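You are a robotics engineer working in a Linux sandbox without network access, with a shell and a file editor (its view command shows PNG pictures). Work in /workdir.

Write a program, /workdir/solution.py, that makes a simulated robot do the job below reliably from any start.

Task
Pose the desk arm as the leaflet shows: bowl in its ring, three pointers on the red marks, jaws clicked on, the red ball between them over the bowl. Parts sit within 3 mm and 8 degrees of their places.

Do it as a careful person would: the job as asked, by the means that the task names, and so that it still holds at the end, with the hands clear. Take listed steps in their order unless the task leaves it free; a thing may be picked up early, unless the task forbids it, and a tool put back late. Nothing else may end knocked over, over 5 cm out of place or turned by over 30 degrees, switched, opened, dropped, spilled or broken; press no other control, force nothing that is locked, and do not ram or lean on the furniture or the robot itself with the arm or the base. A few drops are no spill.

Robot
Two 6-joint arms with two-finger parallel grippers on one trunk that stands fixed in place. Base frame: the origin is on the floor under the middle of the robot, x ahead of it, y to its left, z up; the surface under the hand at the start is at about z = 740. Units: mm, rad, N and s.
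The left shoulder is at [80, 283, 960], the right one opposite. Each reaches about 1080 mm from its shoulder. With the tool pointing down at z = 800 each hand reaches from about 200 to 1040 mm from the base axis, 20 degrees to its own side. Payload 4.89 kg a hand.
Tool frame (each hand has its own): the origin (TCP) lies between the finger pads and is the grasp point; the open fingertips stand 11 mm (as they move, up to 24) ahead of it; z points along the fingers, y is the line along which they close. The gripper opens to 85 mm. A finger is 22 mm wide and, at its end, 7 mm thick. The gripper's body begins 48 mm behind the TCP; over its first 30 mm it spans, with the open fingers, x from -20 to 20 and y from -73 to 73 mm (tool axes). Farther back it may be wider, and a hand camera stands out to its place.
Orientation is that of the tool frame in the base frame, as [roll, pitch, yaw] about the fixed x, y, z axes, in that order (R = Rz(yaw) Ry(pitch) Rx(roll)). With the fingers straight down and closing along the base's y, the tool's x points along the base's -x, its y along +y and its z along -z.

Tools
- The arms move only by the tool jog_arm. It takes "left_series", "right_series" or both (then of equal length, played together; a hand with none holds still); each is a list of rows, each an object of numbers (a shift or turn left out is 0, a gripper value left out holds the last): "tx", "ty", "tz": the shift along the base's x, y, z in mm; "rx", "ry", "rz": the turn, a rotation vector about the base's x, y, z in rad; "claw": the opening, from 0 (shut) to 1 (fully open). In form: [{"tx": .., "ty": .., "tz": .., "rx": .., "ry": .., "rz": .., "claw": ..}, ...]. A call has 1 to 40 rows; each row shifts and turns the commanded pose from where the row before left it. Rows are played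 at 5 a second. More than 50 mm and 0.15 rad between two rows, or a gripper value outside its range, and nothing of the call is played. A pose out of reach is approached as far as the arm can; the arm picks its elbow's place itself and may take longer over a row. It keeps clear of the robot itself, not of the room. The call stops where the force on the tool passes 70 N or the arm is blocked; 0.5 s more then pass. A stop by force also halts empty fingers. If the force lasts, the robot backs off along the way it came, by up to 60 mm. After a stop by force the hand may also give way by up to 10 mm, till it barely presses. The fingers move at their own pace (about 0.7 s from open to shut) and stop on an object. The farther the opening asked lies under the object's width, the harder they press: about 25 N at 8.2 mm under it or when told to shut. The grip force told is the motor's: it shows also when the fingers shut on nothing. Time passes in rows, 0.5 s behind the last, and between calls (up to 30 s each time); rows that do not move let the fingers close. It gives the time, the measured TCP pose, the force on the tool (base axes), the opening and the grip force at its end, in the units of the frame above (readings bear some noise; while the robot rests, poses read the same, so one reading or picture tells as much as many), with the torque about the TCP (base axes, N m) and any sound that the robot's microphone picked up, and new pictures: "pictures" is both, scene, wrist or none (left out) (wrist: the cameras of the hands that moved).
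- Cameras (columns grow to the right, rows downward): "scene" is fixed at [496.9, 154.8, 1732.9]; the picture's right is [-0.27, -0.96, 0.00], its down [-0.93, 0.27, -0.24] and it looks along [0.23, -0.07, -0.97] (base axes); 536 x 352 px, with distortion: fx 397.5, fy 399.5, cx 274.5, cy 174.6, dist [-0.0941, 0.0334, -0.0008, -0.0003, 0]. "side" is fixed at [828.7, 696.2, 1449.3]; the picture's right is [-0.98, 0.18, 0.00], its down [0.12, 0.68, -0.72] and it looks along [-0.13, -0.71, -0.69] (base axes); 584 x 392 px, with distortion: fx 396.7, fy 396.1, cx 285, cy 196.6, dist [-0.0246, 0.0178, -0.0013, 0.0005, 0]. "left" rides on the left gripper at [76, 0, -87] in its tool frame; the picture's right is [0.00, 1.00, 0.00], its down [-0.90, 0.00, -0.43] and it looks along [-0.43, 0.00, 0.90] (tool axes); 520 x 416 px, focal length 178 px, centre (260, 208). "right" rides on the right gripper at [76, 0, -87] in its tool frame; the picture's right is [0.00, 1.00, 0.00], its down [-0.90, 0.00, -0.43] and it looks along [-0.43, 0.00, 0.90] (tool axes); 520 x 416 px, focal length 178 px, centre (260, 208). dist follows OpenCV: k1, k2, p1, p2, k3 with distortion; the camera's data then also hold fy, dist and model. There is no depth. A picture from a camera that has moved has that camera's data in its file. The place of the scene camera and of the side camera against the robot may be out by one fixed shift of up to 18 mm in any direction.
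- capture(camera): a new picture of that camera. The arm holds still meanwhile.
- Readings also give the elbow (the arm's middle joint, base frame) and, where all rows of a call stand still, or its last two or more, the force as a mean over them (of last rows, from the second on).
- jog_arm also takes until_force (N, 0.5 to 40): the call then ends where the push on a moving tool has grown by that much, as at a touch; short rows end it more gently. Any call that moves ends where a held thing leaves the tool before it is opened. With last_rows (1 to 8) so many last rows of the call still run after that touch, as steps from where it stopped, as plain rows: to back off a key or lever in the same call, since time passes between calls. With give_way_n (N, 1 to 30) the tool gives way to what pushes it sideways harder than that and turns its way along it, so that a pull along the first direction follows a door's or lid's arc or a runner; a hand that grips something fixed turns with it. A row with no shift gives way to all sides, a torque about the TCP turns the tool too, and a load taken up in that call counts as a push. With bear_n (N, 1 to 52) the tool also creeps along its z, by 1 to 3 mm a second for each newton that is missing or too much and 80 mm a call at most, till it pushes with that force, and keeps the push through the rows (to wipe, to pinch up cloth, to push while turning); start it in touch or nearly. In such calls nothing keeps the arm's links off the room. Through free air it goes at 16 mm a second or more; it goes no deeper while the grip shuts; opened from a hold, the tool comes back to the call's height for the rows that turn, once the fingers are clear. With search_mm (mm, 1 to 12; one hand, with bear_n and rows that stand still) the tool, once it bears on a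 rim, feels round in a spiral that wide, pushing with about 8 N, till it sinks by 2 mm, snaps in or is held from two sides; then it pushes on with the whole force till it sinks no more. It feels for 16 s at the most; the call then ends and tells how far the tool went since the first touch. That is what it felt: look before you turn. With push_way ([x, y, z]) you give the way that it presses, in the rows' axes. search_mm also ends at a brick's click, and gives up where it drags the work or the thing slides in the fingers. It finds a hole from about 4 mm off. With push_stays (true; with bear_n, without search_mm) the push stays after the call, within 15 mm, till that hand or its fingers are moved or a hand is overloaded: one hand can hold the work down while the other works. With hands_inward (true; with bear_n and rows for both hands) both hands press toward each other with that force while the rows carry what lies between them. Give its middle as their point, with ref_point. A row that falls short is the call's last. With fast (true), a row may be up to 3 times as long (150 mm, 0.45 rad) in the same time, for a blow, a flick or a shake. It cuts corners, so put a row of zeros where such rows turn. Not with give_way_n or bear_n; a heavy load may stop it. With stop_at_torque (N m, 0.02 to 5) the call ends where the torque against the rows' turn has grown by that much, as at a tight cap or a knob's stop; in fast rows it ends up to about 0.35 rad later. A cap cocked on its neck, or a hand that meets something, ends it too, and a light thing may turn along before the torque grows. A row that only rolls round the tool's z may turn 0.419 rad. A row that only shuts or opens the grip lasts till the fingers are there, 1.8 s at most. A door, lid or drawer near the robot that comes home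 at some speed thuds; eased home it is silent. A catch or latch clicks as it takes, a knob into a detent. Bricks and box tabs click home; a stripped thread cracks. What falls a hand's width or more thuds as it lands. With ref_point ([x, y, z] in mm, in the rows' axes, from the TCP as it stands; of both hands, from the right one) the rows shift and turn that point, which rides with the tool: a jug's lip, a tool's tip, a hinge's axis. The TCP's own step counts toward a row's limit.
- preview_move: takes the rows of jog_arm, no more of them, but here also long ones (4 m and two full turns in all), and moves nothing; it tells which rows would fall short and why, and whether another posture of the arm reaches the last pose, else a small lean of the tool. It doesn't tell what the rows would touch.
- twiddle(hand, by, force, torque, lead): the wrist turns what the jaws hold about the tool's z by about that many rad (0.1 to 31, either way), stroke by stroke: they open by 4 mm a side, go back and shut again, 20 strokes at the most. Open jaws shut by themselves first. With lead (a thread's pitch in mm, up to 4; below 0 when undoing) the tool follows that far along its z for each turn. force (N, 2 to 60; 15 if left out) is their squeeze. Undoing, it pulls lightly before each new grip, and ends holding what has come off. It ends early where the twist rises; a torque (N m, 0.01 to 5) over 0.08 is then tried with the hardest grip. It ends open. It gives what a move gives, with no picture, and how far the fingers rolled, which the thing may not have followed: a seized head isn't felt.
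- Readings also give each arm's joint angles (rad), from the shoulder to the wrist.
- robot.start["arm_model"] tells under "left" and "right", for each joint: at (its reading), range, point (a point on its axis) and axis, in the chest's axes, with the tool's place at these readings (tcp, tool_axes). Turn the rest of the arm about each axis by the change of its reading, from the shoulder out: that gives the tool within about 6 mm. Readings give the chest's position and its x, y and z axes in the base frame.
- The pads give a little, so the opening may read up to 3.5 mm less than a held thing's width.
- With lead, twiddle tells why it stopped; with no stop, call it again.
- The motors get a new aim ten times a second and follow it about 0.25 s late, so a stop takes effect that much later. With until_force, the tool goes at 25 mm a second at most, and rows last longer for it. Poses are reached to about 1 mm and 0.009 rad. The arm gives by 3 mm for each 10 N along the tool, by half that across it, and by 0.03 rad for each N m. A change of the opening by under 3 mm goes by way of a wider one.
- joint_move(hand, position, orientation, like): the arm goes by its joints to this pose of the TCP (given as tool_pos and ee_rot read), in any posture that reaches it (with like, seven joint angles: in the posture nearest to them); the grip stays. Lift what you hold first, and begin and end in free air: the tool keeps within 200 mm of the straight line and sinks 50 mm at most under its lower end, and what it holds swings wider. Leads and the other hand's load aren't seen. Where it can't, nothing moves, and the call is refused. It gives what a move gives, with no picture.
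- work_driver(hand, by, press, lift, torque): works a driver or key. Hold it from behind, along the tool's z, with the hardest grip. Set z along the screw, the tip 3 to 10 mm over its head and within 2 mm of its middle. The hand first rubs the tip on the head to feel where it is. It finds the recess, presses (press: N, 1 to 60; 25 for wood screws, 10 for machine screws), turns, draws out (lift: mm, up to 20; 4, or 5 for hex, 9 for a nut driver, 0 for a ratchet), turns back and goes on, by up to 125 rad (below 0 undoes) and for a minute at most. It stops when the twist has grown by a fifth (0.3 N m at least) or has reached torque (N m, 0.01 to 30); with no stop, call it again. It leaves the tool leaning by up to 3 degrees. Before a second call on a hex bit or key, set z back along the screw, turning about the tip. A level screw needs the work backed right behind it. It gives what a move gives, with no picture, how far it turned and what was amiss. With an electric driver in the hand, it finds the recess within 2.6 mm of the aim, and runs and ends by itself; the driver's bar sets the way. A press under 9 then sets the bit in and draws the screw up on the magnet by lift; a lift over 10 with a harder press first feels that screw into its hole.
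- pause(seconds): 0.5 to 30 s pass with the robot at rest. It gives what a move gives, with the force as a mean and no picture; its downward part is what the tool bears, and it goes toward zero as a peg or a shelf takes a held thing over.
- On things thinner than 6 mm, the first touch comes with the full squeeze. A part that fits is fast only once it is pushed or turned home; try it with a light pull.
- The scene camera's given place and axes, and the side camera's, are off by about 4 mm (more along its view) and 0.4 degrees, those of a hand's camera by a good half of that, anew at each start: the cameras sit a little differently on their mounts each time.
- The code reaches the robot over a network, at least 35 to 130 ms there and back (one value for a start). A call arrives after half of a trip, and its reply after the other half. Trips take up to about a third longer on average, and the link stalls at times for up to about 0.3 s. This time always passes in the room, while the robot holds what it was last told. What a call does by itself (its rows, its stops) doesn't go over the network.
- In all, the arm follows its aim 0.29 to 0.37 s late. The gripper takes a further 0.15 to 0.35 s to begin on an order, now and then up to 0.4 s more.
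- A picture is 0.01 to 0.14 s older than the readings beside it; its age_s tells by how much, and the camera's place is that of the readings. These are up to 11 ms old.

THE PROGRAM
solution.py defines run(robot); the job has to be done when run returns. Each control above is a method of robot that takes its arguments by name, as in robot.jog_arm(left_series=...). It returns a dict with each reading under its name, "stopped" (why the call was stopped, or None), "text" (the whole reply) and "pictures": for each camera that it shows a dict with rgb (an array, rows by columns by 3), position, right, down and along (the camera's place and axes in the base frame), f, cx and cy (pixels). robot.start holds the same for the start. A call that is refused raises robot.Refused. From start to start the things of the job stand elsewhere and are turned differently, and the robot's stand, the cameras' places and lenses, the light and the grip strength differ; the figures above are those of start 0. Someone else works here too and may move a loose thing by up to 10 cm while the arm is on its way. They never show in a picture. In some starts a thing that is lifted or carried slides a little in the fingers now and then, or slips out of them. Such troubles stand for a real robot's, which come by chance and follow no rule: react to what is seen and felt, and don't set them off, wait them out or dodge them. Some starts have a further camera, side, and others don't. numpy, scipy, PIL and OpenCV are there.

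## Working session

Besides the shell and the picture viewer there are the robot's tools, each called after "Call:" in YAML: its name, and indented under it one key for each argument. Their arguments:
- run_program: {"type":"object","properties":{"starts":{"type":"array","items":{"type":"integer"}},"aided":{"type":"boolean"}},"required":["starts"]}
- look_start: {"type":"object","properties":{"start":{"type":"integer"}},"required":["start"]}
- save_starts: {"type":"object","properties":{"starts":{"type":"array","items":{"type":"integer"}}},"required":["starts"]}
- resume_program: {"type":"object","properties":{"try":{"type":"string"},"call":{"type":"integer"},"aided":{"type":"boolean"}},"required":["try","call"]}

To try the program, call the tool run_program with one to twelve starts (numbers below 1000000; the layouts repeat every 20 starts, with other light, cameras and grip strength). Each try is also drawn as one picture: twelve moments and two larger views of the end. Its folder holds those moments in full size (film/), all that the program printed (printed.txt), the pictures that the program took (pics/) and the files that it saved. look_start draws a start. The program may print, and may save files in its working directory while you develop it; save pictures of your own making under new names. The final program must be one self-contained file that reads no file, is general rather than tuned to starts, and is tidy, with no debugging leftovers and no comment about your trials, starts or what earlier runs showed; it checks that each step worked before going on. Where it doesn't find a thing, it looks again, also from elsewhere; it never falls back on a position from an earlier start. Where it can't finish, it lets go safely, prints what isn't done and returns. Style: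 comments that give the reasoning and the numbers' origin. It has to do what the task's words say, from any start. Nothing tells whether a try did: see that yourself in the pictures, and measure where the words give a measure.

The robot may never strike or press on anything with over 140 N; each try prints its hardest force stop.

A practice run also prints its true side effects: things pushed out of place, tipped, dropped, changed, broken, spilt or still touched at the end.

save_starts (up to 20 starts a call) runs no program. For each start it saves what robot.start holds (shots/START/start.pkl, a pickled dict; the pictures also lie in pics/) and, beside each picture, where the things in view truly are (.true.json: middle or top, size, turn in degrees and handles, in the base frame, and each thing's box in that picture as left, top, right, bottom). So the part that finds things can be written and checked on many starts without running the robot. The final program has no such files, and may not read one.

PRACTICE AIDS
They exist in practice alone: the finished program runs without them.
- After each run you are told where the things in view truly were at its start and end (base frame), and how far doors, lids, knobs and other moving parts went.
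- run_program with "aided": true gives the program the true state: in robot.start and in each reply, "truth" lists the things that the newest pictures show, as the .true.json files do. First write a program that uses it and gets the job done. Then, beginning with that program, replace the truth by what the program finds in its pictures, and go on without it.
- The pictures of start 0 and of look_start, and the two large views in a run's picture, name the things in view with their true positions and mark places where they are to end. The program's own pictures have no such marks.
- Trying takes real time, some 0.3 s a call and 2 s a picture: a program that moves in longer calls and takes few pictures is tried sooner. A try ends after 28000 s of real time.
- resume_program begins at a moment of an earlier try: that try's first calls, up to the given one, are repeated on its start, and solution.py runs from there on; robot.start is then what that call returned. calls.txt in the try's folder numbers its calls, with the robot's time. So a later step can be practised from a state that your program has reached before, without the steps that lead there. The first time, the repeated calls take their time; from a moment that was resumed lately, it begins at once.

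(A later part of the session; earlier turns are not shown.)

Call:
run_program:
  starts: [1,3,5,7,8,9,11,15,17,18]
  aided: true

```text
start 1: the program ran to its end; ended at 678 s after 472 calls; force stops 0; side effects: none; picture: runs/031_start1/film.png
truly, at the start (base frame, mm): target bowl middle [812.0, -354.0, 778.0], turned 159.0 degrees; red trial ball middle [915.0, 205.0, 758.0], turned 90.0 degrees; orange jaw middle [722.0, 201.0, 748.0], turned 109.0 degrees; white jaw middle [846.0, 198.0, 748.0], turned 137.0 degrees; arm turntable middle [814.0, -155.0, 794.0], turned to -30.0 degrees (shut -60.0, open 75.0); upper arm link middle [851.0, -91.0, 810.0], turned to -0.0 degrees (shut -5.0, open 100.0); forearm link middle [892.0, -21.0, 809.0], turned to 0.0 degrees (shut -20.0, open 90.0); green bus lead middle [803.0, 500.0, 743.0]; green trial ball middle [915.0, 255.0, 758.0], turned 90.0 degrees; green bus plug middle [904.0, 474.0, 747.0], turned -90.0 degrees; yellow trial ball middle [915.0, 155.0, 758.0], turned 90.0 degrees
truly, at the end (base frame, mm): target bowl middle [764.0, 38.0, 786.0], turned 159.0 degrees; red trial ball middle [765.0, 38.0, 888.0], turned 104.0 degrees; orange jaw middle [752.0, 15.0, 880.0], turned 134.0 degrees; white jaw middle [786.0, 23.0, 880.0], turned 134.0 degrees
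truly, parts that move: arm turntable turns from -60 (shut) to 75 (open) degrees: -30 at the start, -30.2 to 16.5 on the way, 14.8 at the end; upper arm link turns from -5 (shut) to 100 (open) degrees: -0 at the start, -0 to 45.7 on the way, 44.9 at the end; forearm link turns from -20 (shut) to 90 (open) degrees: 0 at the start, -1.7 to 46.3 on the way, 45.6 at the end
[231] Trouble: the left hand ended 177 mm from its aim: stopped in row 14 (left hand): the held thing left the tool;
[472] real 505 cpu 57 pics 105

start 3: the program ran to its end; ended at 728 s after 462 calls; force stops 0; side effects: none; picture: runs/031_start3/film.png
truly, at the start (base frame, mm): target bowl middle [841.0, -268.0, 778.0], turned 21.0 degrees; red trial ball middle [865.0, 255.0, 758.0], turned 90.0 degrees; orange jaw middle [605.0, 205.0, 748.0], turned 143.0 degrees; white jaw middle [791.0, 236.0, 748.0], turned -108.0 degrees; green trial ball middle [865.0, 305.0, 758.0], turned 90.0 degrees; arm turntable middle [764.0, -105.0, 794.0], turned to -30.0 degrees (shut -60.0, open 75.0); yellow trial ball middle [865.0, 205.0, 758.0], turned 90.0 degrees; green bus lead middle [753.0, 550.0, 743.0]; upper arm link middle [801.0, -41.0, 810.0], turned to -0.0 degrees (shut -5.0, open 100.0); green bus plug middle [854.0, 524.0, 747.0], turned -90.0 degrees; green bus plug middle [854.0, 576.0, 747.0], turned -90.0 degrees; forearm link middle [842.0, 29.0, 809.0], turned to 0.0 degrees (shut -20.0, open 90.0)
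truly, at the end (base frame, mm): target bowl middle [713.0, 86.0, 786.0], turned 19.0 degrees; red trial ball middle [713.0, 86.0, 890.0], turned 106.0 degrees; orange jaw middle [701.0, 64.0, 883.0], turned 135.0 degrees; white jaw middle [735.0, 72.0, 883.0], turned 135.0 degrees
truly, parts that move: arm turntable turns from -60 (shut) to 75 (open) degrees: -30 at the start, -30.1 to 15.8 on the way, 15.1 at the end; upper arm link turns from -5 (shut) to 100 (open) degrees: -0 at the start, -0.1 to 46 on the way, 45.8 at the end; forearm link turns from -20 (shut) to 90 (open) degrees: 0 at the start, -1.5 to 46.8 on the way, 45.7 at the end
[462] real 518 cpu 54 pics 94

start 5: the program ran to its end; ended at 582 s after 363 calls; force stops 0; side effects: none; picture: runs/031_start5/film.png
truly, at the start (base frame, mm): target bowl middle [657.0, -248.0, 778.0], turned 80.0 degrees; red trial ball middle [765.0, 305.0, 758.0], turned 90.0 degrees; orange jaw middle [604.0, 312.0, 748.0], turned 111.0 degrees; white jaw middle [683.0, 260.0, 748.0], turned 122.0 degrees; arm turntable middle [664.0, -55.0, 794.0], turned to -30.0 degrees (shut -60.0, open 75.0); upper arm link middle [701.0, 9.0, 810.0], turned to -0.0 degrees (shut -5.0, open 100.0); forearm link middle [742.0, 79.0, 809.0], turned to 0.0 degrees (shut -20.0, open 90.0); green trial ball middle [765.0, 355.0, 758.0], turned 90.0 degrees; yellow trial ball middle [765.0, 255.0, 758.0], turned 90.0 degrees; green bus lead middle [653.0, 600.0, 743.0]
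truly, at the end (base frame, mm): target bowl middle [613.0, 139.0, 786.0], turned 82.0 degrees; red trial ball middle [613.0, 136.0, 889.0], turned 106.0 degrees; orange jaw middle [601.0, 114.0, 882.0], turned 135.0 degrees; white jaw middle [634.0, 122.0, 882.0], turned 135.0 degrees; green bus lead middle [653.0, 600.0, 743.0]
truly, parts that move: arm turntable turns from -60 (shut) to 75 (open) degrees: -30 at the start, -30.3 to 15.9 on the way, 15.3 at the end; upper arm link turns from -5 (shut) to 100 (open) degrees: -0 at the start, -0 to 45.5 on the way, 45.2 at the end; forearm link turns from -20 (shut) to 90 (open) degrees: 0 at the start, -1.1 to 45.5 on the way, 45.3 at the end
[363] real 428 cpu 49 pics 84

start 7: the program ran to its end; ended at 598 s after 361 calls; force stops 0; side effects: none; picture: runs/031_start7/film.png
truly, at the start (base frame, mm): target bowl middle [720.0, -208.0, 778.0], turned 168.0 degrees; red trial ball middle [765.0, 355.0, 758.0], turned 90.0 degrees; orange jaw middle [536.0, 304.0, 748.0], turned 122.0 degrees; white jaw middle [655.0, 357.0, 748.0], turned 112.0 degrees; arm turntable middle [664.0, -5.0, 794.0], turned to -30.0 degrees (shut -60.0, open 75.0); upper arm link middle [701.0, 59.0, 810.0], turned to -0.0 degrees (shut -5.0, open 100.0); green trial ball middle [765.0, 405.0, 758.0], turned 90.0 degrees; yellow trial ball middle [765.0, 305.0, 758.0], turned 90.0 degrees; green bus lead middle [653.0, 650.0, 743.0]; forearm link middle [742.0, 129.0, 809.0], turned to 0.0 degrees (shut -20.0, open 90.0); green bus plug middle [754.0, 624.0, 747.0], turned -90.0 degrees; green bus plug middle [754.0, 676.0, 747.0], turned -90.0 degrees; leaflet middle [959.0, 293.0, 873.0], turned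 -96.0 degrees
truly, at the end (base frame, mm): target bowl middle [614.0, 187.0, 786.0], turned 167.0 degrees; red trial ball middle [614.0, 187.0, 890.0], turned 105.0 degrees; orange jaw middle [602.0, 164.0, 883.0], turned 135.0 degrees; white jaw middle [636.0, 172.0, 883.0], turned 135.0 degrees; green bus lead middle [653.0, 650.0, 743.0]
truly, parts that move: arm turntable turns from -60 (shut) to 75 (open) degrees: -30 at the start, -30.1 to 15.8 on the way, 14.9 at the end; upper arm link turns from -5 (shut) to 100 (open) degrees: -0 at the start, -0 to 45.5 on the way, 45.2 at the end; forearm link turns from -20 (shut) to 90 (open) degrees: 0 at the start, -0.9 to 45.3 on the way, 44.9 at the end
[361] real 453 cpu 55 pics 77

start 8: the program ran to its end; ended at 779 s after 513 calls; force stops 0; side effects: none; picture: runs/031_start8/film.png
truly, at the start (base frame, mm): target bowl middle [948.0, -307.0, 778.0], turned -84.0 degrees; red trial ball middle [915.0, 305.0, 758.0], turned 90.0 degrees; orange jaw middle [696.0, 262.0, 748.0], turned 137.0 degrees; white jaw middle [806.0, 295.0, 748.0], turned 121.0 degrees; arm turntable middle [814.0, -55.0, 794.0], turned to -30.0 degrees (shut -60.0, open 75.0); green trial ball middle [915.0, 355.0, 758.0], turned 90.0 degrees; yellow trial ball middle [915.0, 255.0, 758.0], turned 90.0 degrees; forearm link middle [892.0, 79.0, 809.0], turned to 0.0 degrees (shut -20.0, open 90.0); upper arm link middle [851.0, 9.0, 810.0], turned to -0.0 degrees (shut -5.0, open 100.0); green bus lead middle [803.0, 600.0, 743.0]
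truly, at the end (base frame, mm): target bowl middle [765.0, 136.0, 786.0], turned -85.0 degrees; red trial ball middle [764.0, 136.0, 890.0], turned 105.0 degrees; orange jaw middle [752.0, 114.0, 882.0], turned 134.0 degrees; white jaw middle [785.0, 122.0, 882.0], turned 136.0 degrees
truly, parts that move: arm turntable turns from -60 (shut) to 75 (open) degrees: -30 at the start, -30.1 to 15.5 on the way, 14.9 at the end; forearm link turns from -20 (shut) to 90 (open) degrees: 0 at the start, -0.9 to 45.7 on the way, 45.5 at the end; upper arm link turns from -5 (shut) to 100 (open) degrees: -0 at the start, -0.1 to 45.6 on the way, 45.5 at the end
[513] real 553 cpu 56 pics 99

start 9: the program ran to its end; ended at 563 s after 337 calls; force stops 0; side effects: none; picture: runs/031_start9/film.png
truly, at the start (base frame, mm): target bowl middle [718.0, -199.0, 778.0], turned -103.0 degrees; red trial ball middle [815.0, 355.0, 758.0], turned 90.0 degrees; orange jaw middle [659.0, 362.0, 748.0], turned 105.0 degrees; white jaw middle [743.0, 327.0, 748.0], turned 108.0 degrees; arm turntable middle [714.0, -5.0, 794.0], turned to -30.0 degrees (shut -60.0, open 75.0); upper arm link middle [751.0, 59.0, 810.0], turned to -0.0 degrees (shut -5.0, open 100.0); forearm link middle [792.0, 129.0, 809.0], turned to 0.0 degrees (shut -20.0, open 90.0); green trial ball middle [815.0, 405.0, 758.0], turned 90.0 degrees; yellow trial ball middle [815.0, 305.0, 758.0], turned 90.0 degrees
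truly, at the end (base frame, mm): target bowl middle [664.0, 188.0, 786.0], turned -88.0 degrees; red trial ball middle [664.0, 187.0, 889.0], turned 105.0 degrees; orange jaw middle [651.0, 164.0, 881.0], turned 135.0 degrees; white jaw middle [686.0, 173.0, 881.0], turned 134.0 degrees
truly, parts that move: arm turntable turns from -60 (shut) to 75 (open) degrees: -30 at the start, -30.1 to 15.6 on the way, 15 at the end; upper arm link turns from -5 (shut) to 100 (open) degrees: -0 at the start, -0 to 45.1 on the way, 45.1 at the end; forearm link turns from -20 (shut) to 90 (open) degrees: 0 at the start, -1.1 to 45.5 on the way, 45.3 at the end
[337] real 404 cpu 41 pics 73

start 11: the program ran to its end; ended at 760 s after 504 calls; force stops 0; side effects: none; picture: runs/031_start11/film.png
truly, at the start (base frame, mm): target bowl middle [820.0, -425.0, 778.0], turned -81.0 degrees; red trial ball middle [915.0, 155.0, 758.0], turned 90.0 degrees; orange jaw middle [652.0, 40.0, 748.0], turned 115.0 degrees; white jaw middle [765.0, 137.0, 748.0], turned 110.0 degrees; arm turntable middle [814.0, -204.0, 794.0], turned to -30.0 degrees (shut -60.0, open 75.0); green bus lead middle [803.0, 451.0, 743.0]; upper arm link middle [851.0, -141.0, 810.0], turned to -0.0 degrees (shut -5.0, open 100.0); green trial ball middle [915.0, 205.0, 758.0], turned 90.0 degrees; green bus plug middle [904.0, 424.0, 747.0], turned -90.0 degrees; green bus plug middle [904.0, 476.0, 747.0], turned -90.0 degrees; yellow trial ball middle [915.0, 105.0, 758.0], turned 90.0 degrees; white bus lead middle [803.0, 581.0, 743.0]; forearm link middle [892.0, -71.0, 809.0], turned to 0.0 degrees (shut -20.0, open 90.0)
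truly, at the end (base frame, mm): target bowl middle [764.0, -12.0, 786.0], turned -78.0 degrees; red trial ball middle [763.0, -13.0, 888.0], turned 105.0 degrees; orange jaw middle [751.0, -35.0, 881.0], turned 136.0 degrees; white jaw middle [785.0, -27.0, 881.0], turned 136.0 degrees
truly, parts that move: arm turntable turns from -60 (shut) to 75 (open) degrees: -30 at the start, -30.2 to 16 on the way, 15.1 at the end; upper arm link turns from -5 (shut) to 100 (open) degrees: -0 at the start, -0.1 to 46.1 on the way, 45.1 at the end; forearm link turns from -20 (shut) to 90 (open) degrees: 0 at the start, -1.8 to 46.3 on the way, 45.5 at the end
[504] real 557 cpu 62 pics 106

start 15: the program ran to its end; ended at 597 s after 360 calls; force stops 0; side effects: none; picture: runs/031_start15/film.png
truly, at the start (base frame, mm): target bowl middle [743.0, -293.0, 778.0], turned -30.0 degrees; red trial ball middle [865.0, 305.0, 758.0], turned 90.0 degrees; orange jaw middle [671.0, 283.0, 748.0], turned 120.0 degrees; white jaw middle [768.0, 295.0, 748.0], turned 135.0 degrees; arm turntable middle [764.0, -55.0, 794.0], turned to -30.0 degrees (shut -60.0, open 75.0); upper arm link middle [801.0, 9.0, 810.0], turned to -0.0 degrees (shut -5.0, open 100.0); green trial ball middle [865.0, 355.0, 758.0], turned 90.0 degrees; yellow trial ball middle [865.0, 255.0, 758.0], turned 90.0 degrees; forearm link middle [842.0, 79.0, 809.0], turned to 0.0 degrees (shut -20.0, open 90.0)
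truly, at the end (base frame, mm): target bowl middle [715.0, 136.0, 786.0], turned -32.0 degrees; red trial ball middle [714.0, 137.0, 889.0], turned 105.0 degrees; orange jaw middle [702.0, 115.0, 882.0], turned 135.0 degrees; white jaw middle [736.0, 123.0, 882.0], turned 135.0 degrees
truly, parts that move: arm turntable turns from -60 (shut) to 75 (open) degrees: -30 at the start, -30.4 to 15.6 on the way, 14.7 at the end; upper arm link turns from -5 (shut) to 100 (open) degrees: -0 at the start, -0 to 45.2 on the way, 45.2 at the end; forearm link turns from -20 (shut) to 90 (open) degrees: 0 at the start, -2 to 45.5 on the way, 45.3 at the end
[360] real 438 cpu 44 pics 81

start 17: the program ran to its end; ended at 869 s after 539 calls; force stops 0; side effects: none; picture: runs/031_start17/film.png
truly, at the start (base frame, mm): target bowl middle [833.0, -326.0, 778.0], turned -110.0 degrees; red trial ball middle [915.0, 205.0, 758.0], turned 90.0 degrees; orange jaw middle [773.0, 174.0, 748.0], turned 100.0 degrees; white jaw middle [831.0, 186.0, 748.0], turned 109.0 degrees; arm turntable middle [814.0, -155.0, 794.0], turned to -30.0 degrees (shut -60.0, open 75.0); upper arm link middle [851.0, -91.0, 810.0], turned to -0.0 degrees (shut -5.0, open 100.0)
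truly, at the end (base frame, mm): target bowl middle [764.0, 38.0, 786.0], turned -113.0 degrees; red trial ball middle [765.0, 37.0, 888.0], turned 109.0 degrees; orange jaw middle [752.0, 15.0, 881.0], turned 135.0 degrees; white jaw middle [786.0, 23.0, 881.0], turned 134.0 degrees
truly, parts that move: arm turntable turns from -60 (shut) to 75 (open) degrees: -30 at the start, -30.3 to 17.1 on the way, 14.6 at the end; upper arm link turns from -5 (shut) to 100 (open) degrees: -0 at the start, -0 to 50.7 on the way, 45 at the end; forearm link turns from -20 (shut) to 90 (open) degrees: 0 at the start, -2 to 58.5 on the way, 45.4 at the end
[539] real 734 cpu 165 pics 129

start 18: the program ran to its end; ended at 748 s after 456 calls; force stops 0; side effects: none; picture: runs/031_start18/film.png
truly, at the start (base frame, mm): target bowl middle [635.0, -312.0, 778.0], turned 85.0 degrees; red trial ball middle [815.0, 205.0, 758.0], turned 90.0 degrees; orange jaw middle [645.0, 185.0, 748.0], turned 142.0 degrees; white jaw middle [736.0, 177.0, 748.0], turned 131.0 degrees; arm turntable middle [714.0, -155.0, 794.0], turned to -30.0 degrees (shut -60.0, open 75.0); upper arm link middle [751.0, -91.0, 810.0], turned to -0.0 degrees (shut -5.0, open 100.0); green trial ball middle [815.0, 255.0, 758.0], turned 90.0 degrees; green bus lead middle [703.0, 500.0, 743.0]; forearm link middle [792.0, -21.0, 809.0], turned to 0.0 degrees (shut -20.0, open 90.0); yellow trial ball middle [815.0, 155.0, 758.0], turned 90.0 degrees; green bus plug middle [804.0, 474.0, 747.0], turned -90.0 degrees; green bus plug middle [804.0, 526.0, 747.0], turned -90.0 degrees
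truly, at the end (base frame, mm): target bowl middle [663.0, 38.0, 786.0], turned 89.0 degrees; red trial ball middle [663.0, 37.0, 888.0], turned 105.0 degrees; orange jaw middle [651.0, 14.0, 881.0], turned 135.0 degrees; white jaw middle [685.0, 22.0, 881.0], turned 135.0 degrees
truly, parts that move: arm turntable turns from -60 (shut) to 75 (open) degrees: -30 at the start, -30.2 to 15.7 on the way, 15.2 at the end; upper arm link turns from -5 (shut) to 100 (open) degrees: -0 at the start, -0.1 to 45.8 on the way, 45.1 at the end; forearm link turns from -20 (shut) to 90 (open) degrees: 0 at the start, -1.8 to 46.6 on the way, 45.7 at the end
[456] real 599 cpu 91 pics 111
```

```bash
cd /workdir; ls; ls runs | tail -15; cat build.sh; wc -l src/*.py
```

```text
D1.pkl
D2.pkl
D3.pkl
D4.pkl
J1.pkl
build.sh
dev.py
ed.py
geo.py
ik.py
lg.sh
log.txt
mont.py
old
pics
pm.py
queue.txt
runs
shots
solution.py
src
start0
t1.py
t10.py
t11.py
t12.py
t13.py
t14.py
t15.py
t16.py
t17.py
t18.py
t19.py
t2.py
t20.py
t21.py
t22.py
t23.py
t24.py
t25.py
t26.py
t27.py
t28.py
t29.py
t3.py
t4.py
t5.py
t6.py
t7.py
t8.py
t9.py
v
vt.py
026_start12
027_start12
028_start12
029_start12
030_start12
031_start1
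031_start11
031_start15
031_start17
031_start18
031_start3
031_start5
031_start7
031_start8
031_start9
#!/bin/bash
cd /workdir; cat src/{a_head,b_solid,c_models,d_fit,e_spot,f_hand,g_job}.py > solution.py
[ "$1" = final ] || cat src/dbg.py $2 >> solution.py
python3 -c "import solution" && wc -l solution.py
   85 src/a_head.py
   89 src/b_solid.py
   99 src/c_models.py
  156 src/d_fit.py
  108 src/dbg.py
   66 src/e_spot.py
  150 src/f_hand.py
  637 src/g_job.py
   10 src/x1.py
    1 src/x2.py
    4 src/x3.py
 1405 total
```

```bash
cd /workdir; cp -r src old/src_012; cat src/a_head.py src/g_job.py
```

```text
"""Pose the desk arm as its leaflet shows.

The steps keep the leaflet's order: bowl into its ring; upper arm, forearm and turntable to their red
marks; both jaws onto their posts; the red ball onto the jaws' pegs.

Things are found roughly by colour in pictures from the hand cameras, and then exactly by fitting the
edges of a solid model to those pictures. The same fit calibrates the cameras on the fixed board,
measures what the fingers hold, and checks each step. Lengths are in mm, angles in degrees, poses are
4x4 matrices in the base frame.
"""
import contextlib
import itertools
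from collections import namedtuple
from functools import lru_cache, partial

import cv2
import numpy as np
from scipy.spatial import ConvexHull, cKDTree
from scipy.spatial.transform import Rotation

X, Y, Z = np.eye(3)


class Trouble(Exception):
    """A step did not work out; the message says why."""


# ---------------------------------------------------------------- geometry

def unit(v):
    return np.asarray(v, float) / np.linalg.norm(v)


def shift(x=0.0, y=0.0, z=0.0):
    pose = np.eye(4)
    pose[:3, 3] = x, y, z
    return pose


def turn(axis, degrees=1.0):
    pose = np.eye(4)
    pose[:3, :3] = Rotation.from_rotvec(np.radians(degrees) * np.asarray(axis, float)).as_matrix()
    return pose


def nudge(six):
    """A small change of pose: three shifts and a rotation vector in degrees."""
    return shift(*six[:3]) @ turn(six[3:])


def inverse(pose):
    return np.linalg.inv(pose)


def apply(pose, points):
    return np.asarray(points, float) @ pose[:3, :3].T + pose[:3, 3]


def heading(vector):
    return np.degrees(np.arctan2(vector[1], vector[0]))


def angle_between(a, b):
    return np.degrees(np.arccos(np.clip(unit(a) @ unit(b), -1, 1)))


def wrap(degrees):
    return (degrees + 180) % 360 - 180


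def rotation_between(a, b):
    """The rotation vector, in rad, that turns pose a as b is turned."""
    return Rotation.from_matrix(b[:3, :3] @ a[:3, :3].T).as_rotvec()


def gap(a, b):
    """Distance and angle between two poses."""
    return np.linalg.norm(a[:3, 3] - b[:3, 3]), np.degrees(np.linalg.norm(rotation_between(a, b)))


def moved_to(pose, point):
    """The same orientation at another point."""
    return shift(*point - pose[:3, 3]) @ pose


# ---------------------------------------------------------------- what is known of the bench

# Camera yaw and lean for a close look at a part, in the order of choice.
LOOKS = ((0, 30), (-90, 0), (0, 0), (60, 30), (-90, 30), (90, 0), (-45, 15), (0, 18), (-75, 18), (150, 0),
         (-150, 0), (-150, 30), (120, 30))


class Bench:
    """The board, the desk arm and the loose parts, and the ways of looking at them."""

    def __init__(self, robot):
        self.link = Link(robot)
        self.left, self.right = Hand(self.link, "left"), Hand(self.link, "right")
        self.hand = self.right
        self.bowl = Thing("bowl", BOWL, tint(225, 20), (1,), 70, pitch=3, turns=(1, 1, 0), shell=BOWL_SHELL)
        self.orange = Thing("orange jaw", jaw(-1), tint(22, 12), (1, 0, 1, 0, 0), 16, jaw_rests(-1), yaw_step=6)
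        self.white = Thing("white jaw", jaw(1), paleness, (1, 0, 1, -0.2, -0.2), 16, jaw_rests(1), yaw_step=6)
        self.ball = Thing("red ball", BALL, tint(355, 12), (1,), 17, [shift(z=BALL_RADIUS)], turns=(0, 0, 0))
        self.joints = FOLDED.copy()
        self.measured_by = None    # the hand that has measured the joints since the desk arm was last touched
        self.riders = set()        # the parts that ride on the forearm
        self.held = None           # the part in the fingers
        self.in_hand = np.eye(4)   # its pose in the tool frame

    @property
    def board(self):
        return self.hand.board

    def place(self, thing, joints=None):
        """Where a part belongs, as the desk arm stands now or at these joints."""
        if thing is self.bowl:
            return self.board @ shift(*RING)
        link = forearm(self.board, self.joints if joints is None else joints)
        if thing is self.ball:
            # Midway between the jaws and their pegs, it rests on the four pegs' corners.
            return link @ shift(SEAT[0] + 42.1, 0, SEAT[2] + 15.4)
        return link @ shift(*SEAT * (1, 1 if thing is self.orange else -1, 1))

    def parts(self, but=None):
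        return [(thing.shell, self.place(thing) if thing in self.riders else thing.pose)
                for thing in (self.bowl, self.orange, self.white, self.ball)
                if thing.pose is not None and thing not in (but, self.held)]

    def scene(self, but=None):
        return [(BOARD, self.board)] + desk_arm(self.board, self.joints) + self.parts(but)

    def room(self, pose, opening, but=None):
        """The gap between the hand at this pose, with what it holds, and everything known."""
        obstacles = self.scene(but) + [(SURROUNDINGS, self.board)]
        load = [(self.held.solids, pose @ self.in_hand)] if self.held else []
        return min(clearance(*piece, obstacles) for piece in self.hand.shape(pose, opening) + load)

    def free(self, way, opening, spare):
        """Whether a way has `spare` mm of room all along, or about as much as at its ends."""
        needed = max(0, min(spare, *(self.room(end, opening) - 1 for end in (way[0], way[-1]))))
        return all(self.room(pose, opening) >= needed for pose in self.hand.stages(way, 20, 10))

    def route(self, goal, *then):
        """A way up, across and down for the empty hand, or None if that or the poses after it are out of reach.

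        Low and slanting ways spare the arm's reach. At 120 mm the fingertips pass over the bowl, at 225
        over the raised desk arm.
        """
        hand = self.hand
        for height, slant in ((120, 0.5), (120, 0), (225, 0.5), (225, 0)):
            way = [hand.raised(pose, height, slant) for pose in (hand.pose, goal)] + [goal]
            if self.board is None or (height, slant) == (225, 0) or self.free([hand.pose] + way, hand.opening, 18):
                return way if hand.reaches(*way[1:], *then) else None

    def park(self):
        aside = tool_pose((340, 560 * self.hand.sign, TABLE + 290))
        self.hand.move(*self.route(aside) or [self.hand.raised(self.hand.pose, 225, 0.5), aside])

    def look_at(self, target, distances, ways, count, thing=None):
        """Pictures of a point from the first `count` stands that are free; ways are yaws and leans on the board.

        If the point lies on a thing, nothing else may stand in the line of sight.
        """
        hand, views = self.hand, []
        screens = [(solid, inverse(pose)) for solids, pose in self.scene(thing) for solid in solids if thing]
        for distance, (yaw, lean) in itertools.product(distances, ways):
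            if len(views) == count:
                break
            pose = viewpoint(target, heading(self.board[:, 0]) + yaw, lean, distance)
            eye = apply(pose, CAMERA)
            if (not any(solid.hides(apply(back, eye), apply(back, [target])) for solid, back in screens)
                    and all(self.room(shift(z=z) @ pose, hand.opening) > 15 for z in (0, 35, 70, 110))
                    and (way := self.route(pose))):
                hand.move(*way)
                views.append(hand.look())
        return views

    def overviews(self, y):
        """Pictures of the table from high up, one by one; each shows about 550 by 1100 mm of it."""
        for x, aside, lean in ((610, 0, 8), (520, -120, 0), (760, 100, 20), (640, 250, 8), (640, -250, 8)):
            if way := self.route(viewpoint((x, y + aside, TABLE), 0, lean, 480)):
                self.hand.move(*way)
                yield self.hand.look()

    def use(self, hand):
        """Work with this hand from now on; the other one waits out of the way."""
        if hand is not self.hand:
            self.park()
            self.hand = hand

    def surveyed(self):
        return self.left.board is not None and self.right.board is not None

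    def survey(self):
        """Find the board with one more hand. Both do it first, while the board is bare and the desk arm low."""
        known = [] if self.left.board is None else [self.left.board]
        self.use(self.right if known else self.left)
        self.hand.grip(40)
        if not any(map(self.calibrate, itertools.chain(known, self.board_guesses()))):
            raise Trouble("the board was not found")

    def board_guesses(self):
        stencil = BOARD[:2] + [slab(circle(41, RING[:2]), (12, 13))]
        plate = Thing("board", stencil, paleness, (1, 0.2, 1), PLATE, yaw_step=3, pitch=4)

        def refine(view, guess):
            numbers, share = fit([view], lambda n: [(BOARD, guess @ shift(*n[:2]) @ turn(Z, n[2]))],
                                 (0, 0, 0), (10, 10, 3), desk_arm(guess, self.joints))
            return guess @ shift(*numbers[:2]) @ turn(Z, numbers[2]), share

        for view in self.overviews(-30):
            guesses = plate.spot(view, (700, -50), 480, np.eye(4))[:3]
            board, share = best_fit(refine(view, guess) for guess in guesses)
            if share > 0.62:
                yield board

    def calibrate(self, guess):
        """Fit the camera's mount, the board and the joints together. Views from all round part the
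        mount's sideways error from the board's place; upright and leaning ones its depth from the height."""
        def scene(numbers):
            board = guess @ shift(*numbers[6:9]) @ turn(Z, numbers[9])
            return [(BOARD, board)] + desk_arm(board, numbers[10:])

        hand, middle, share = self.hand, apply(guess, (10, 90, 40)), 0
        stands = ((250, [(0, 0), (0, 12), (0, 24)]), (190, [(-30, 40), (-10, 35), (10, 30)]),
                  (200, [(-110, 5), (-80, 10), (-60, 20), (-100, 25)]),
                  (200, [(110, 5), (80, 10), (60, 20), (100, 25)]), (190, [(45, 35), (20, 35)]))
        hand.board = guess
        try:
            views = [view for distance, ways in stands for view in self.look_at(middle, [distance], ways, 1)]
        finally:
            hand.board = None
        if len(views) >= 3:
            numbers, share = fit(views, scene, np.r_[np.zeros(10), self.joints],
                                 [4] * 3 + [0.5] * 3 + [8, 8, 1, 2] + [3] * 3, (), WIDE,
                                 lambda view, numbers: view.given @ nudge(numbers[:6]))
        if share > GOOD_FIT:
            hand.mount[:], hand.board, self.joints = numbers[:6], scene(numbers)[0][1], numbers[10:]
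        return share > GOOD_FIT

    def read_joints(self, views):
        """Fit the joints to the views. If the arm is not near where it should be, search for it link by link."""
        hiding = [(BOARD, self.board)] + self.parts()
        if self.held:
            hiding.append((self.held.solids, self.hand.pose @ self.in_hand))

        def fit_links(count, start):
            return fit(views, lambda n: desk_arm(self.board, n)[:count], start, [5] * 3, hiding, WIDE)

        joints, share = fit_links(3, self.joints)
        if share < GOOD_FIT or np.abs(joints - self.joints).max() > 4:
            found, offsets = self.joints, sorted(range(-48, 49, 8), key=abs)
            for count, joint in enumerate(np.eye(3), 1):
                fits = [fit_links(count, found + offset * joint) for offset in offsets]
                found, found_share = max(fits, key=lambda result: result[1])
            if found_share > max(share, GOOD_FIT):
                joints, share = found, found_share
        if share < 0.6:
            raise Trouble("the desk arm was not made out")
        self.joints = joints

    def measure_joints(self):
        """The shoulder and elbow show best from the dials' side, the turntable from above."""
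        if self.measured_by is self.hand:
            return
        middle, across = apply(forearm(self.board, self.joints), (10, 0, 0)), self.joints[0]
        side = [(across + yaw, lean) for lean in (50, 35) for yaw in (0, -25, 25)]
        top = [(across + yaw * self.hand.sign, lean) for lean in (0, 15, 28) for yaw in (-90, 0, -45)]
        views = self.look_at(middle, (180, 220), side, 1) + self.look_at(middle, (170, 210), top, 1)
        if not views:
            raise Trouble("there is no way to look at the desk arm")
        self.read_joints(views)
        self.measured_by = self.hand

    def floor(self, point):
        """The height over the table of what a part would lie on at a point: bowl, plate or table."""
        if self.bowl.pose is not None and np.linalg.norm((point - self.bowl.pose[:3, 3])[:2]) < 45:
            return self.bowl.pose[2, 3] - TABLE + 6
        return PLATE * (BOARD[0].clearance(apply(inverse(self.board), [(*point[:2], TABLE + PLATE / 2)])) < 0)

    def spot(self, thing, view, centre, radius, rest):
        """The two likeliest poses of a part in a view, slid along the line of sight onto their floors."""
        poses = []
        for pose in thing.spot(view, centre, radius, rest):
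            middle = apply(pose, corners_of(thing.solids).mean(0))
            sight = view.camera[:3, 3] - middle
            # What seems to lie farther off than the leaflet's foot is printed on it.
            if apply(inverse(self.board), middle)[0] < 260:
                poses.append(shift(*sight * self.floor(middle) / sight[2]) @ pose)
        return poses[:2]

    def fit_thing(self, thing, views, guess, spread, reaches):
        """The pose of a part near a guess, free by `spread` along and about its own axes, and the share."""
        numbers, share = fit(views, lambda n: [(thing.solids, guess @ nudge(n))], np.zeros(6),
                             spread * thing.freedom, self.scene(but=thing), reaches)
        return guess @ nudge(numbers), share

    def examine(self, thing, guess, again=True):
        """Two close looks at where a part is thought to be. Sets its pose, and tells whether it is there."""
        thing.pose = guess
        middle = apply(guess, corners_of(thing.solids).mean(0))
        views = self.look_at(middle + 4 * Z, (240, 300) if thing is self.bowl else (140, 190, 240), LOOKS, 2, thing)
        thing.pose = None
        spotted = (pose for rest in thing.rests for view in views[::-1]
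                   for pose in self.spot(thing, view, middle, 160, rest))
        starts = itertools.chain([guess], spotted) if len(views) == 2 else ()
        pose, share = best_fit(self.fit_thing(thing, views, start, (6, 6, 4, 4, 4, 6), reaches)
                               for start in starts for reaches in (WIDE[1:], NARROW))
        if share > 0.5 and thing in (self.orange, self.white):
            # Rolled by half a turn, a jaw shows the same edges but for its pegs, which are black.
            rolled = pose @ shift(z=16) @ turn(X, 180)
            pegs = [solid.corners.mean(0) for solid in thing.solids[-2:]]
            here, there = (min(view.brightness(apply(p, pegs)) for view in views) for p in (pose, rolled))
            if here > 1.8 * there:
                pose, share = self.fit_thing(thing, views, rolled, (6, 6, 4, 4, 4, 6), NARROW)
< truncated lines 316-436 >
...@ shift(z=-RETREAT)):
            raise Trouble(f"the {self.held.name} has swung so far that the hand could not draw back from it")
        free, self.link.heard = hand.force(), ""
        for _ in range(40):
            miss, push = aim[:3, 3] - hand.pose[:3, 3], hand.reading("force") - free
            touch = push[2] > force - 1 and hand.force()[2] - free[2] > force
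            if touch or miss[2] > beyond or "snap" in self.link.heard:
                return
            aside = 0.4 * miss[:2] if -miss[2] > guided else 0.15 * push[:2]
            if stopped := hand.slide([*aside, -np.clip(-miss[2] / 3, 0.7, 1.5)]):
                raise Trouble(f"the {self.held.name} was not set down: {stopped}")

    def release(self, opening):
        hand = self.hand
        if self.held:
            self.held.pose, self.held = hand.pose @ self.in_hand, None
        hand.grip(min(opening, FULL_OPENING))
        hand.play(hand.rows([hand.pose @ shift(z=-RETREAT)], 10))

    def let_go(self):
        """After trouble: put back what the fingers still hold by the way it came, open them and draw away."""
        hand = self.hand
        if self.held and hand.opening > 1.5:
            hand.play(hand.rows([shift(z=10) @ hand.pose] + self.trail[::-1], 20), until_force=3)
        if hand.reading("gripper_force") > 2 or hand.pose[2, 3] < TABLE + 200 or self.held:
            self.release(max(hand.opening + 7, 20))

    def set_aside(self, thing):
        """Put a part that lies tipped or hemmed in on a free spot. Tells whether there was a way to hold it."""
        others = [apply(inverse(self.board), pose[:3, 3])[:2] for _, pose in self.parts(but=thing)]
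        spot = max(SPOTS, key=lambda spot: min([115] + [np.linalg.norm(spot - other) for other in others]))
        point = apply(self.board, (*spot, 0))
        if thing is self.ball:
            hold = self.pick(thing, self.ball_holds(shift(*point + BALL_RADIUS * Z)))
        else:
            rolling, plain = self.jaw_holds(thing, point)
            hold = self.pick(thing, rolling) or self.pick(thing, plain)
        if hold:
            self.bring(shift(z=12) @ hold.goal, [[spot], [STATION, spot]])
            self.lower(hold.goal, 1, 2)
            self.release(hold.width + 10)
        return hold is not None

    @staticmethod
    def jaw_holds(jaw, point):
        """Holds to lay a jaw down at a point: ones that roll a tipped jaw toward upright, and plain ones.

        To roll it, the hand pinches it end to end leaning one way, and lets go leaning the other way.
        That gives 75 degrees; the jaw falls the rest of the quarter turn by itself.
        """
        middle, roll = shift(24, 0, 8), np.degrees(np.arctan2(jaw.pose[2, 1], jaw.pose[2, 2]))
        # The fingers close level; a jaw that leans on something lies flat on their pads afterwards.
        level, quarters = middle @ turn(X, -roll), round(roll / 90)

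        def laid(roll, height):
            # Lying across the robot's front, it leaves the hand room to lean either way.
            across = turn(Z, np.copysign(90, jaw.pose[1, 0]))
            return shift(*point + height * Z) @ across @ turn(X, roll) @ inverse(middle)

        rolling, plain, senses = [], [], {0: (), 1: (-1,), -1: (1,)}.get(quarters, (1, -1))
        for height, lean, sense, yaw in itertools.product((14, 17), (38, 45, 30), senses, (90, -90)):
            # A finger's lower corner stands 11 mm aside of its tip; it is to come just under the jaw's axis.
            side = -sense * np.sign(yaw)
            corner = pinch((0, 0, -2 if quarters % 2 else -6), 68, yaw, side * lean) @ shift(-11 * side)
            rolling.append(Hold(level @ corner, 68, laid(roll + 75 * sense, height)))
        for lean, yaw, (x, z) in itertools.product((0, 15, -15, 28, -28, 40, -40), (180, 0),
                                                   ((-22, -5), (-16, -1), (-9, -1))):
            grip = level @ pinch((x, 0, z + abs(lean) / 5), 17, yaw, lean)
            plain.append(Hold(grip, 17, laid(roll, 11 if quarters % 2 else 9)))
        return rolling, plain

    def ball_holds(self, goal):
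        """Holds up to 7 mm past the ball's middle. Whichever way it is taken, it arrives with the fingers
        straight down and closing along the goal's x axis."""
        self.ball.pose = shift(*self.ball.pose[:3, 3])
        takes = [(yaw, lean, 7 - lean / 20) for lean in (0, 15, 30, 45) for yaw in (0, -45, 45, -90, 90, -135, 135, 180)]
        # In or beside the bowl there is only room for a shallow hold that closes along the wall.
        outward = heading(self.ball.pose[:, 3] - self.bowl.pose[:, 3])
        takes += [(outward + side, lean, 4) for lean in (0, 10, -10, 17, -17, 35, -35) for side in (0, 180)]
        arrival = goal @ tool_pose((0, 0, 0), -90)
        return [Hold(take @ shift(z=depth - fingertip(26)), 26, arrival @ inverse(take))
                for yaw, lean, depth in takes for take in [tool_pose((0, 0, 0), yaw, lean)]]


# ---------------------------------------------------------------- the job

class Job(Handling):
    def __init__(self, robot):
        super().__init__(robot)
        self.swung_aside = False   # whether the desk arm was turned away to get at a fallen part
        self.corrections = 0       # how often in a row the pointers were found off their marks

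    def bowl_placed(self):
        self.find(self.bowl)
        return gap(self.bowl.pose, self.place(self.bowl))[0] < 2.2 and angle_between(self.bowl.pose[:3, 2], Z) < 3

    def move_bowl(self):
        """Pinch the rim, with the fingers along the wall's 15 degree slope, and go round the desk arm."""
        self.use(self.right)
        bowl, goal = self.bowl, shift(*self.place(self.bowl)[:3, 3])
        bowl.pose = bowl.pose @ turn(Z, -heading(bowl.pose[:, 0]))
        rim = shift(-63.5, 0, 69) @ turn(Y, -15) @ turn(Z, 90) @ DOWN
        if not self.pick(bowl, [Hold(turn(Z, side) @ rim, 4.5, goal) for side in (0, 30, -30, 60, -60, 90, -90)]):
            if self.joints[0] < ASIDE[0] + 5:
                raise Trouble("there is no room to take hold of the bowl")
            return self.pose_arm(ASIDE)
        x, y, _ = apply(inverse(self.board), bowl.pose[:3, 3])
        front = [(-140, RING[1]), RING[:2]]
        self.bring(shift(z=20) @ goal, [front[1:], [(min(x, -140), y)] + front, [(x, -130), (-140, -130)] + front])
        for height in (10, 3):
            self.check_hold()
            upright = goal @ turn(Z, heading((self.hand.pose @ self.in_hand)[:, 0]))
            self.carry(shift(z=height) @ upright)
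        self.hand.settle(self.holding_at(shift(z=height) @ upright))
        self.lower(upright, 4, 3)
        self.release(20)

    def use_nearer_hand(self):
        self.use(self.left if apply(self.board, (0, 125, 0))[1] > 0 else self.right)

    def arm_posed(self):
        """The pointers within 1.2 degrees, and the ball's seat within 2 mm; the measure is good to 0.5 mm.
        So small a correction can get lost in the pads' give, so after three tries 2.5 mm will do."""
        if self.measured_by is None:
            self.use_nearer_hand()
            self.measure_joints()
        miss = gap(self.place(self.ball), self.place(self.ball, MARKS))[0]
        posed = np.abs(self.joints - MARKS).max() < 1.2 and miss < (2 if self.corrections < 3 else 2.5)
        self.corrections = 0 if posed else self.corrections + 1
        return posed

    def pose_arm(self, goal=MARKS):
        """Hold the forearm's block and lead it along the joints' arcs, one joint after the other.

        Pinched fore and aft, the block can't swing between the pads. With the jaws on there is no room
        for that, but a pinch from the sides does for the turntable and for small corrections.
        """
        self.use_nearer_hand()
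        self.measure_joints()
        hand = self.hand
        stages = [np.where(done, goal, self.joints) for done in ((0, 1, 0), (0, 1, 1), (1, 1, 1))]
        grips = [(pinch((54.1, -lean / 4, -5.5 + lean / 5), 35, -90, lean), 42, 35) for lean in (0, 12, 24)]
        grips += [(pinch((52, 0, -5 + lean / 8), 52, yaw, lean), 62, 52) for yaw, lean in ((0, 0), (0, 20), (180, 20))]
        for grip, opening, width in grips:
            poses = [forearm(self.board, joints) @ grip for joints in [self.joints] + stages]
            above = poses[0] @ shift(z=-45)
            if (min(self.room(pose, opening) for pose in (above, poses[0])) > 0.3
                    and (way := self.route(above, *poses, poses[-1] @ shift(z=-RETREAT)))):
                break
        else:
            raise Trouble("there is no way to take hold of the forearm")
        hand.grip(opening)
        hand.move(*way)
        hand.settle(above)
        self.measured_by = None
        hand.move(poses[0], step=5, until_force=3)
        hand.settle(poses[0])
        if abs(hand.grip(0) - width) > 3:
            raise Trouble(f"the fingers shut to {hand.opening:.0f} mm on the forearm")
        for stage, within in zip(stages, (1.2, 1.2, 0.35)):
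            self.lead(stage, within)
        self.release(opening)

    def lead(self, goal, within):
        """The pads give, so the links lag by a few degrees: look after every 16 and make up for it."""
        hand = self.hand
        for _ in range(9):
            miss = goal - self.joints
            largest = np.abs(miss).max()
            if largest < within:
                return
            hold = inverse(forearm(self.board, self.joints)) @ hand.pose
            shares = np.linspace(0, min(1, 16 / largest), 2 + int(min(largest, 16) / 2))[1:]
            path = self.joints + np.outer(shares, miss)
            hand.move(*(forearm(self.board, joints) @ hold for joints in path), until_force=35)
            self.joints = path[-1]
            self.read_joints([hand.look()])

    def seated(self, thing):
        """Whether a jaw or the ball sits in its place. A jaw must have been heard to snap, too; the ball
        has no other rest within 4 mm of the pegs' middle."""
        self.use(self.left)
        self.measure_joints()
        put_on = thing in self.riders
        if put_on:
            self.riders.remove(thing)
            thing.pose = self.place(thing)
        self.find(thing)
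        distance, angle = gap(thing.pose, self.place(thing))
        if distance < 4 if thing is self.ball else put_on and distance < 3 and angle < 6:
            self.riders.add(thing)
        return thing in self.riders

    def put_on(self, thing):
        """Put a jaw or the ball in its place. If it lies so that this can't be done, take one step toward
        it: lay it down elsewhere, or first turn the desk arm away from over it and afterwards back."""
        if self.swung_aside:
            self.find(self.bowl)
            if not self.set_aside(thing):
                raise Trouble(f"there is no room to take hold of the {thing.name}")
            self.swung_aside = False
        elif np.abs(self.joints - MARKS).max() > 3:
            self.pose_arm()
        elif not (self.lay_ball() if thing is self.ball else self.mount_jaw(thing)) and not self.set_aside(thing):
            self.pose_arm(ASIDE)
            self.swung_aside = True

    def mount_jaw(self, jaw):
        """Pinch the hub's sides and push it down its post till it snaps; that takes 2 to 3 N.
        Tells whether there was a way to hold it."""
        holds = [Hold(pinch((2, 0, 3.5 + abs(lean) / 5), 18, yaw, lean), 18, self.place(jaw))
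                 for yaw in (180, 0) for lean in (0, 15, -15, 28, -28)]
        # The wrist reaches 920 mm. If the jaw swings in the fingers, leaning to make up for it takes up to 70.
        holds.sort(key=lambda hold: max(np.linalg.norm(self.hand.arm(hold.goal @ hold.grip)), 850))
        if angle_between(jaw.pose[:3, 2], Z) > 40 or not self.pick(jaw, holds):
            return False
        self.bring(shift(z=22) @ self.place(jaw), [[STATION]])
        self.measured_by = None
        for offset in ((0, 0), (0, 0), (0.8, 0), (-0.8, 0), (0, 0.8), (0, -0.8)):
            self.check_hold()
            seat = self.place(jaw) @ shift(*offset)
            self.carry(shift(z=15) @ seat)
            self.lower(seat, 3.5, 3.5, guided=8)
            if "snap" in self.link.heard:
                self.riders.add(jaw)
                self.release(25)
                return True
            self.hand.move(shift(z=18) @ self.hand.pose, step=3)
            self.read_joints([self.hand.look()])
        raise Trouble(f"the {jaw.name} did not click on")

    def lay_ball(self):
        """Let go just over the pegs, as 3 N would push the desk arm down. Tells whether there was a way to hold it."""
        if hold := self.pick(self.ball, self.ball_holds(self.place(self.ball))):
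            self.bring(shift(z=25) @ hold.goal, [[STATION]])
            self.check_hold()
            self.measured_by = None
            self.carry(shift(z=6) @ hold.goal)
            self.lower(hold.goal, -1.5, 1.5)
            self.riders.add(self.ball)
            self.release(33)
        return hold is not None

    def steps(self):
        """Each step's name, check and action. Pressing on the desk arm can shift it and setting it right
        can shake the ball, so what was done before is checked again."""
        def mounting(thing):
            return partial(self.seated, thing), partial(self.put_on, thing)

        bowl, pointers = (self.bowl_placed, self.move_bowl), (self.arm_posed, self.pose_arm)
        return [("find the board", self.surveyed, self.survey),
                ("set the bowl into its ring", *bowl),
                ("turn the pointers to the red marks", *pointers),
                ("click the orange jaw on", *mounting(self.orange)),
                ("click the white jaw on", *mounting(self.white)),
                ("check the pointers with the jaws on", *pointers),
                ("lay the red ball between the jaws", *mounting(self.ball)),
                ("check the bowl", *bowl),
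                ("check the pointers with the ball on", *pointers),
                ("check the ball", *mounting(self.ball)),
                ("check the pointers a last time", *pointers)]

    def achieve(self, check, act):
        """Act till the check holds. Each round looks anew, so it also mends what has slipped or been moved."""
        for _ in range(12):
            try:
                if check():
                    return True
                act()
            except Trouble as trouble:
                print("Trouble:", trouble)
                with contextlib.suppress(Trouble):
                    self.let_go()
        return False


def run(robot):
    job = Job(robot)
    steps = job.steps()
    while steps and job.achieve(*steps[0][1:]):
        del steps[0]
    for name, _, _ in steps:
        print("Not done:", name)
    try:
        job.park()
    except Trouble as trouble:
        print("Not done: draw the hand away;", trouble)
```

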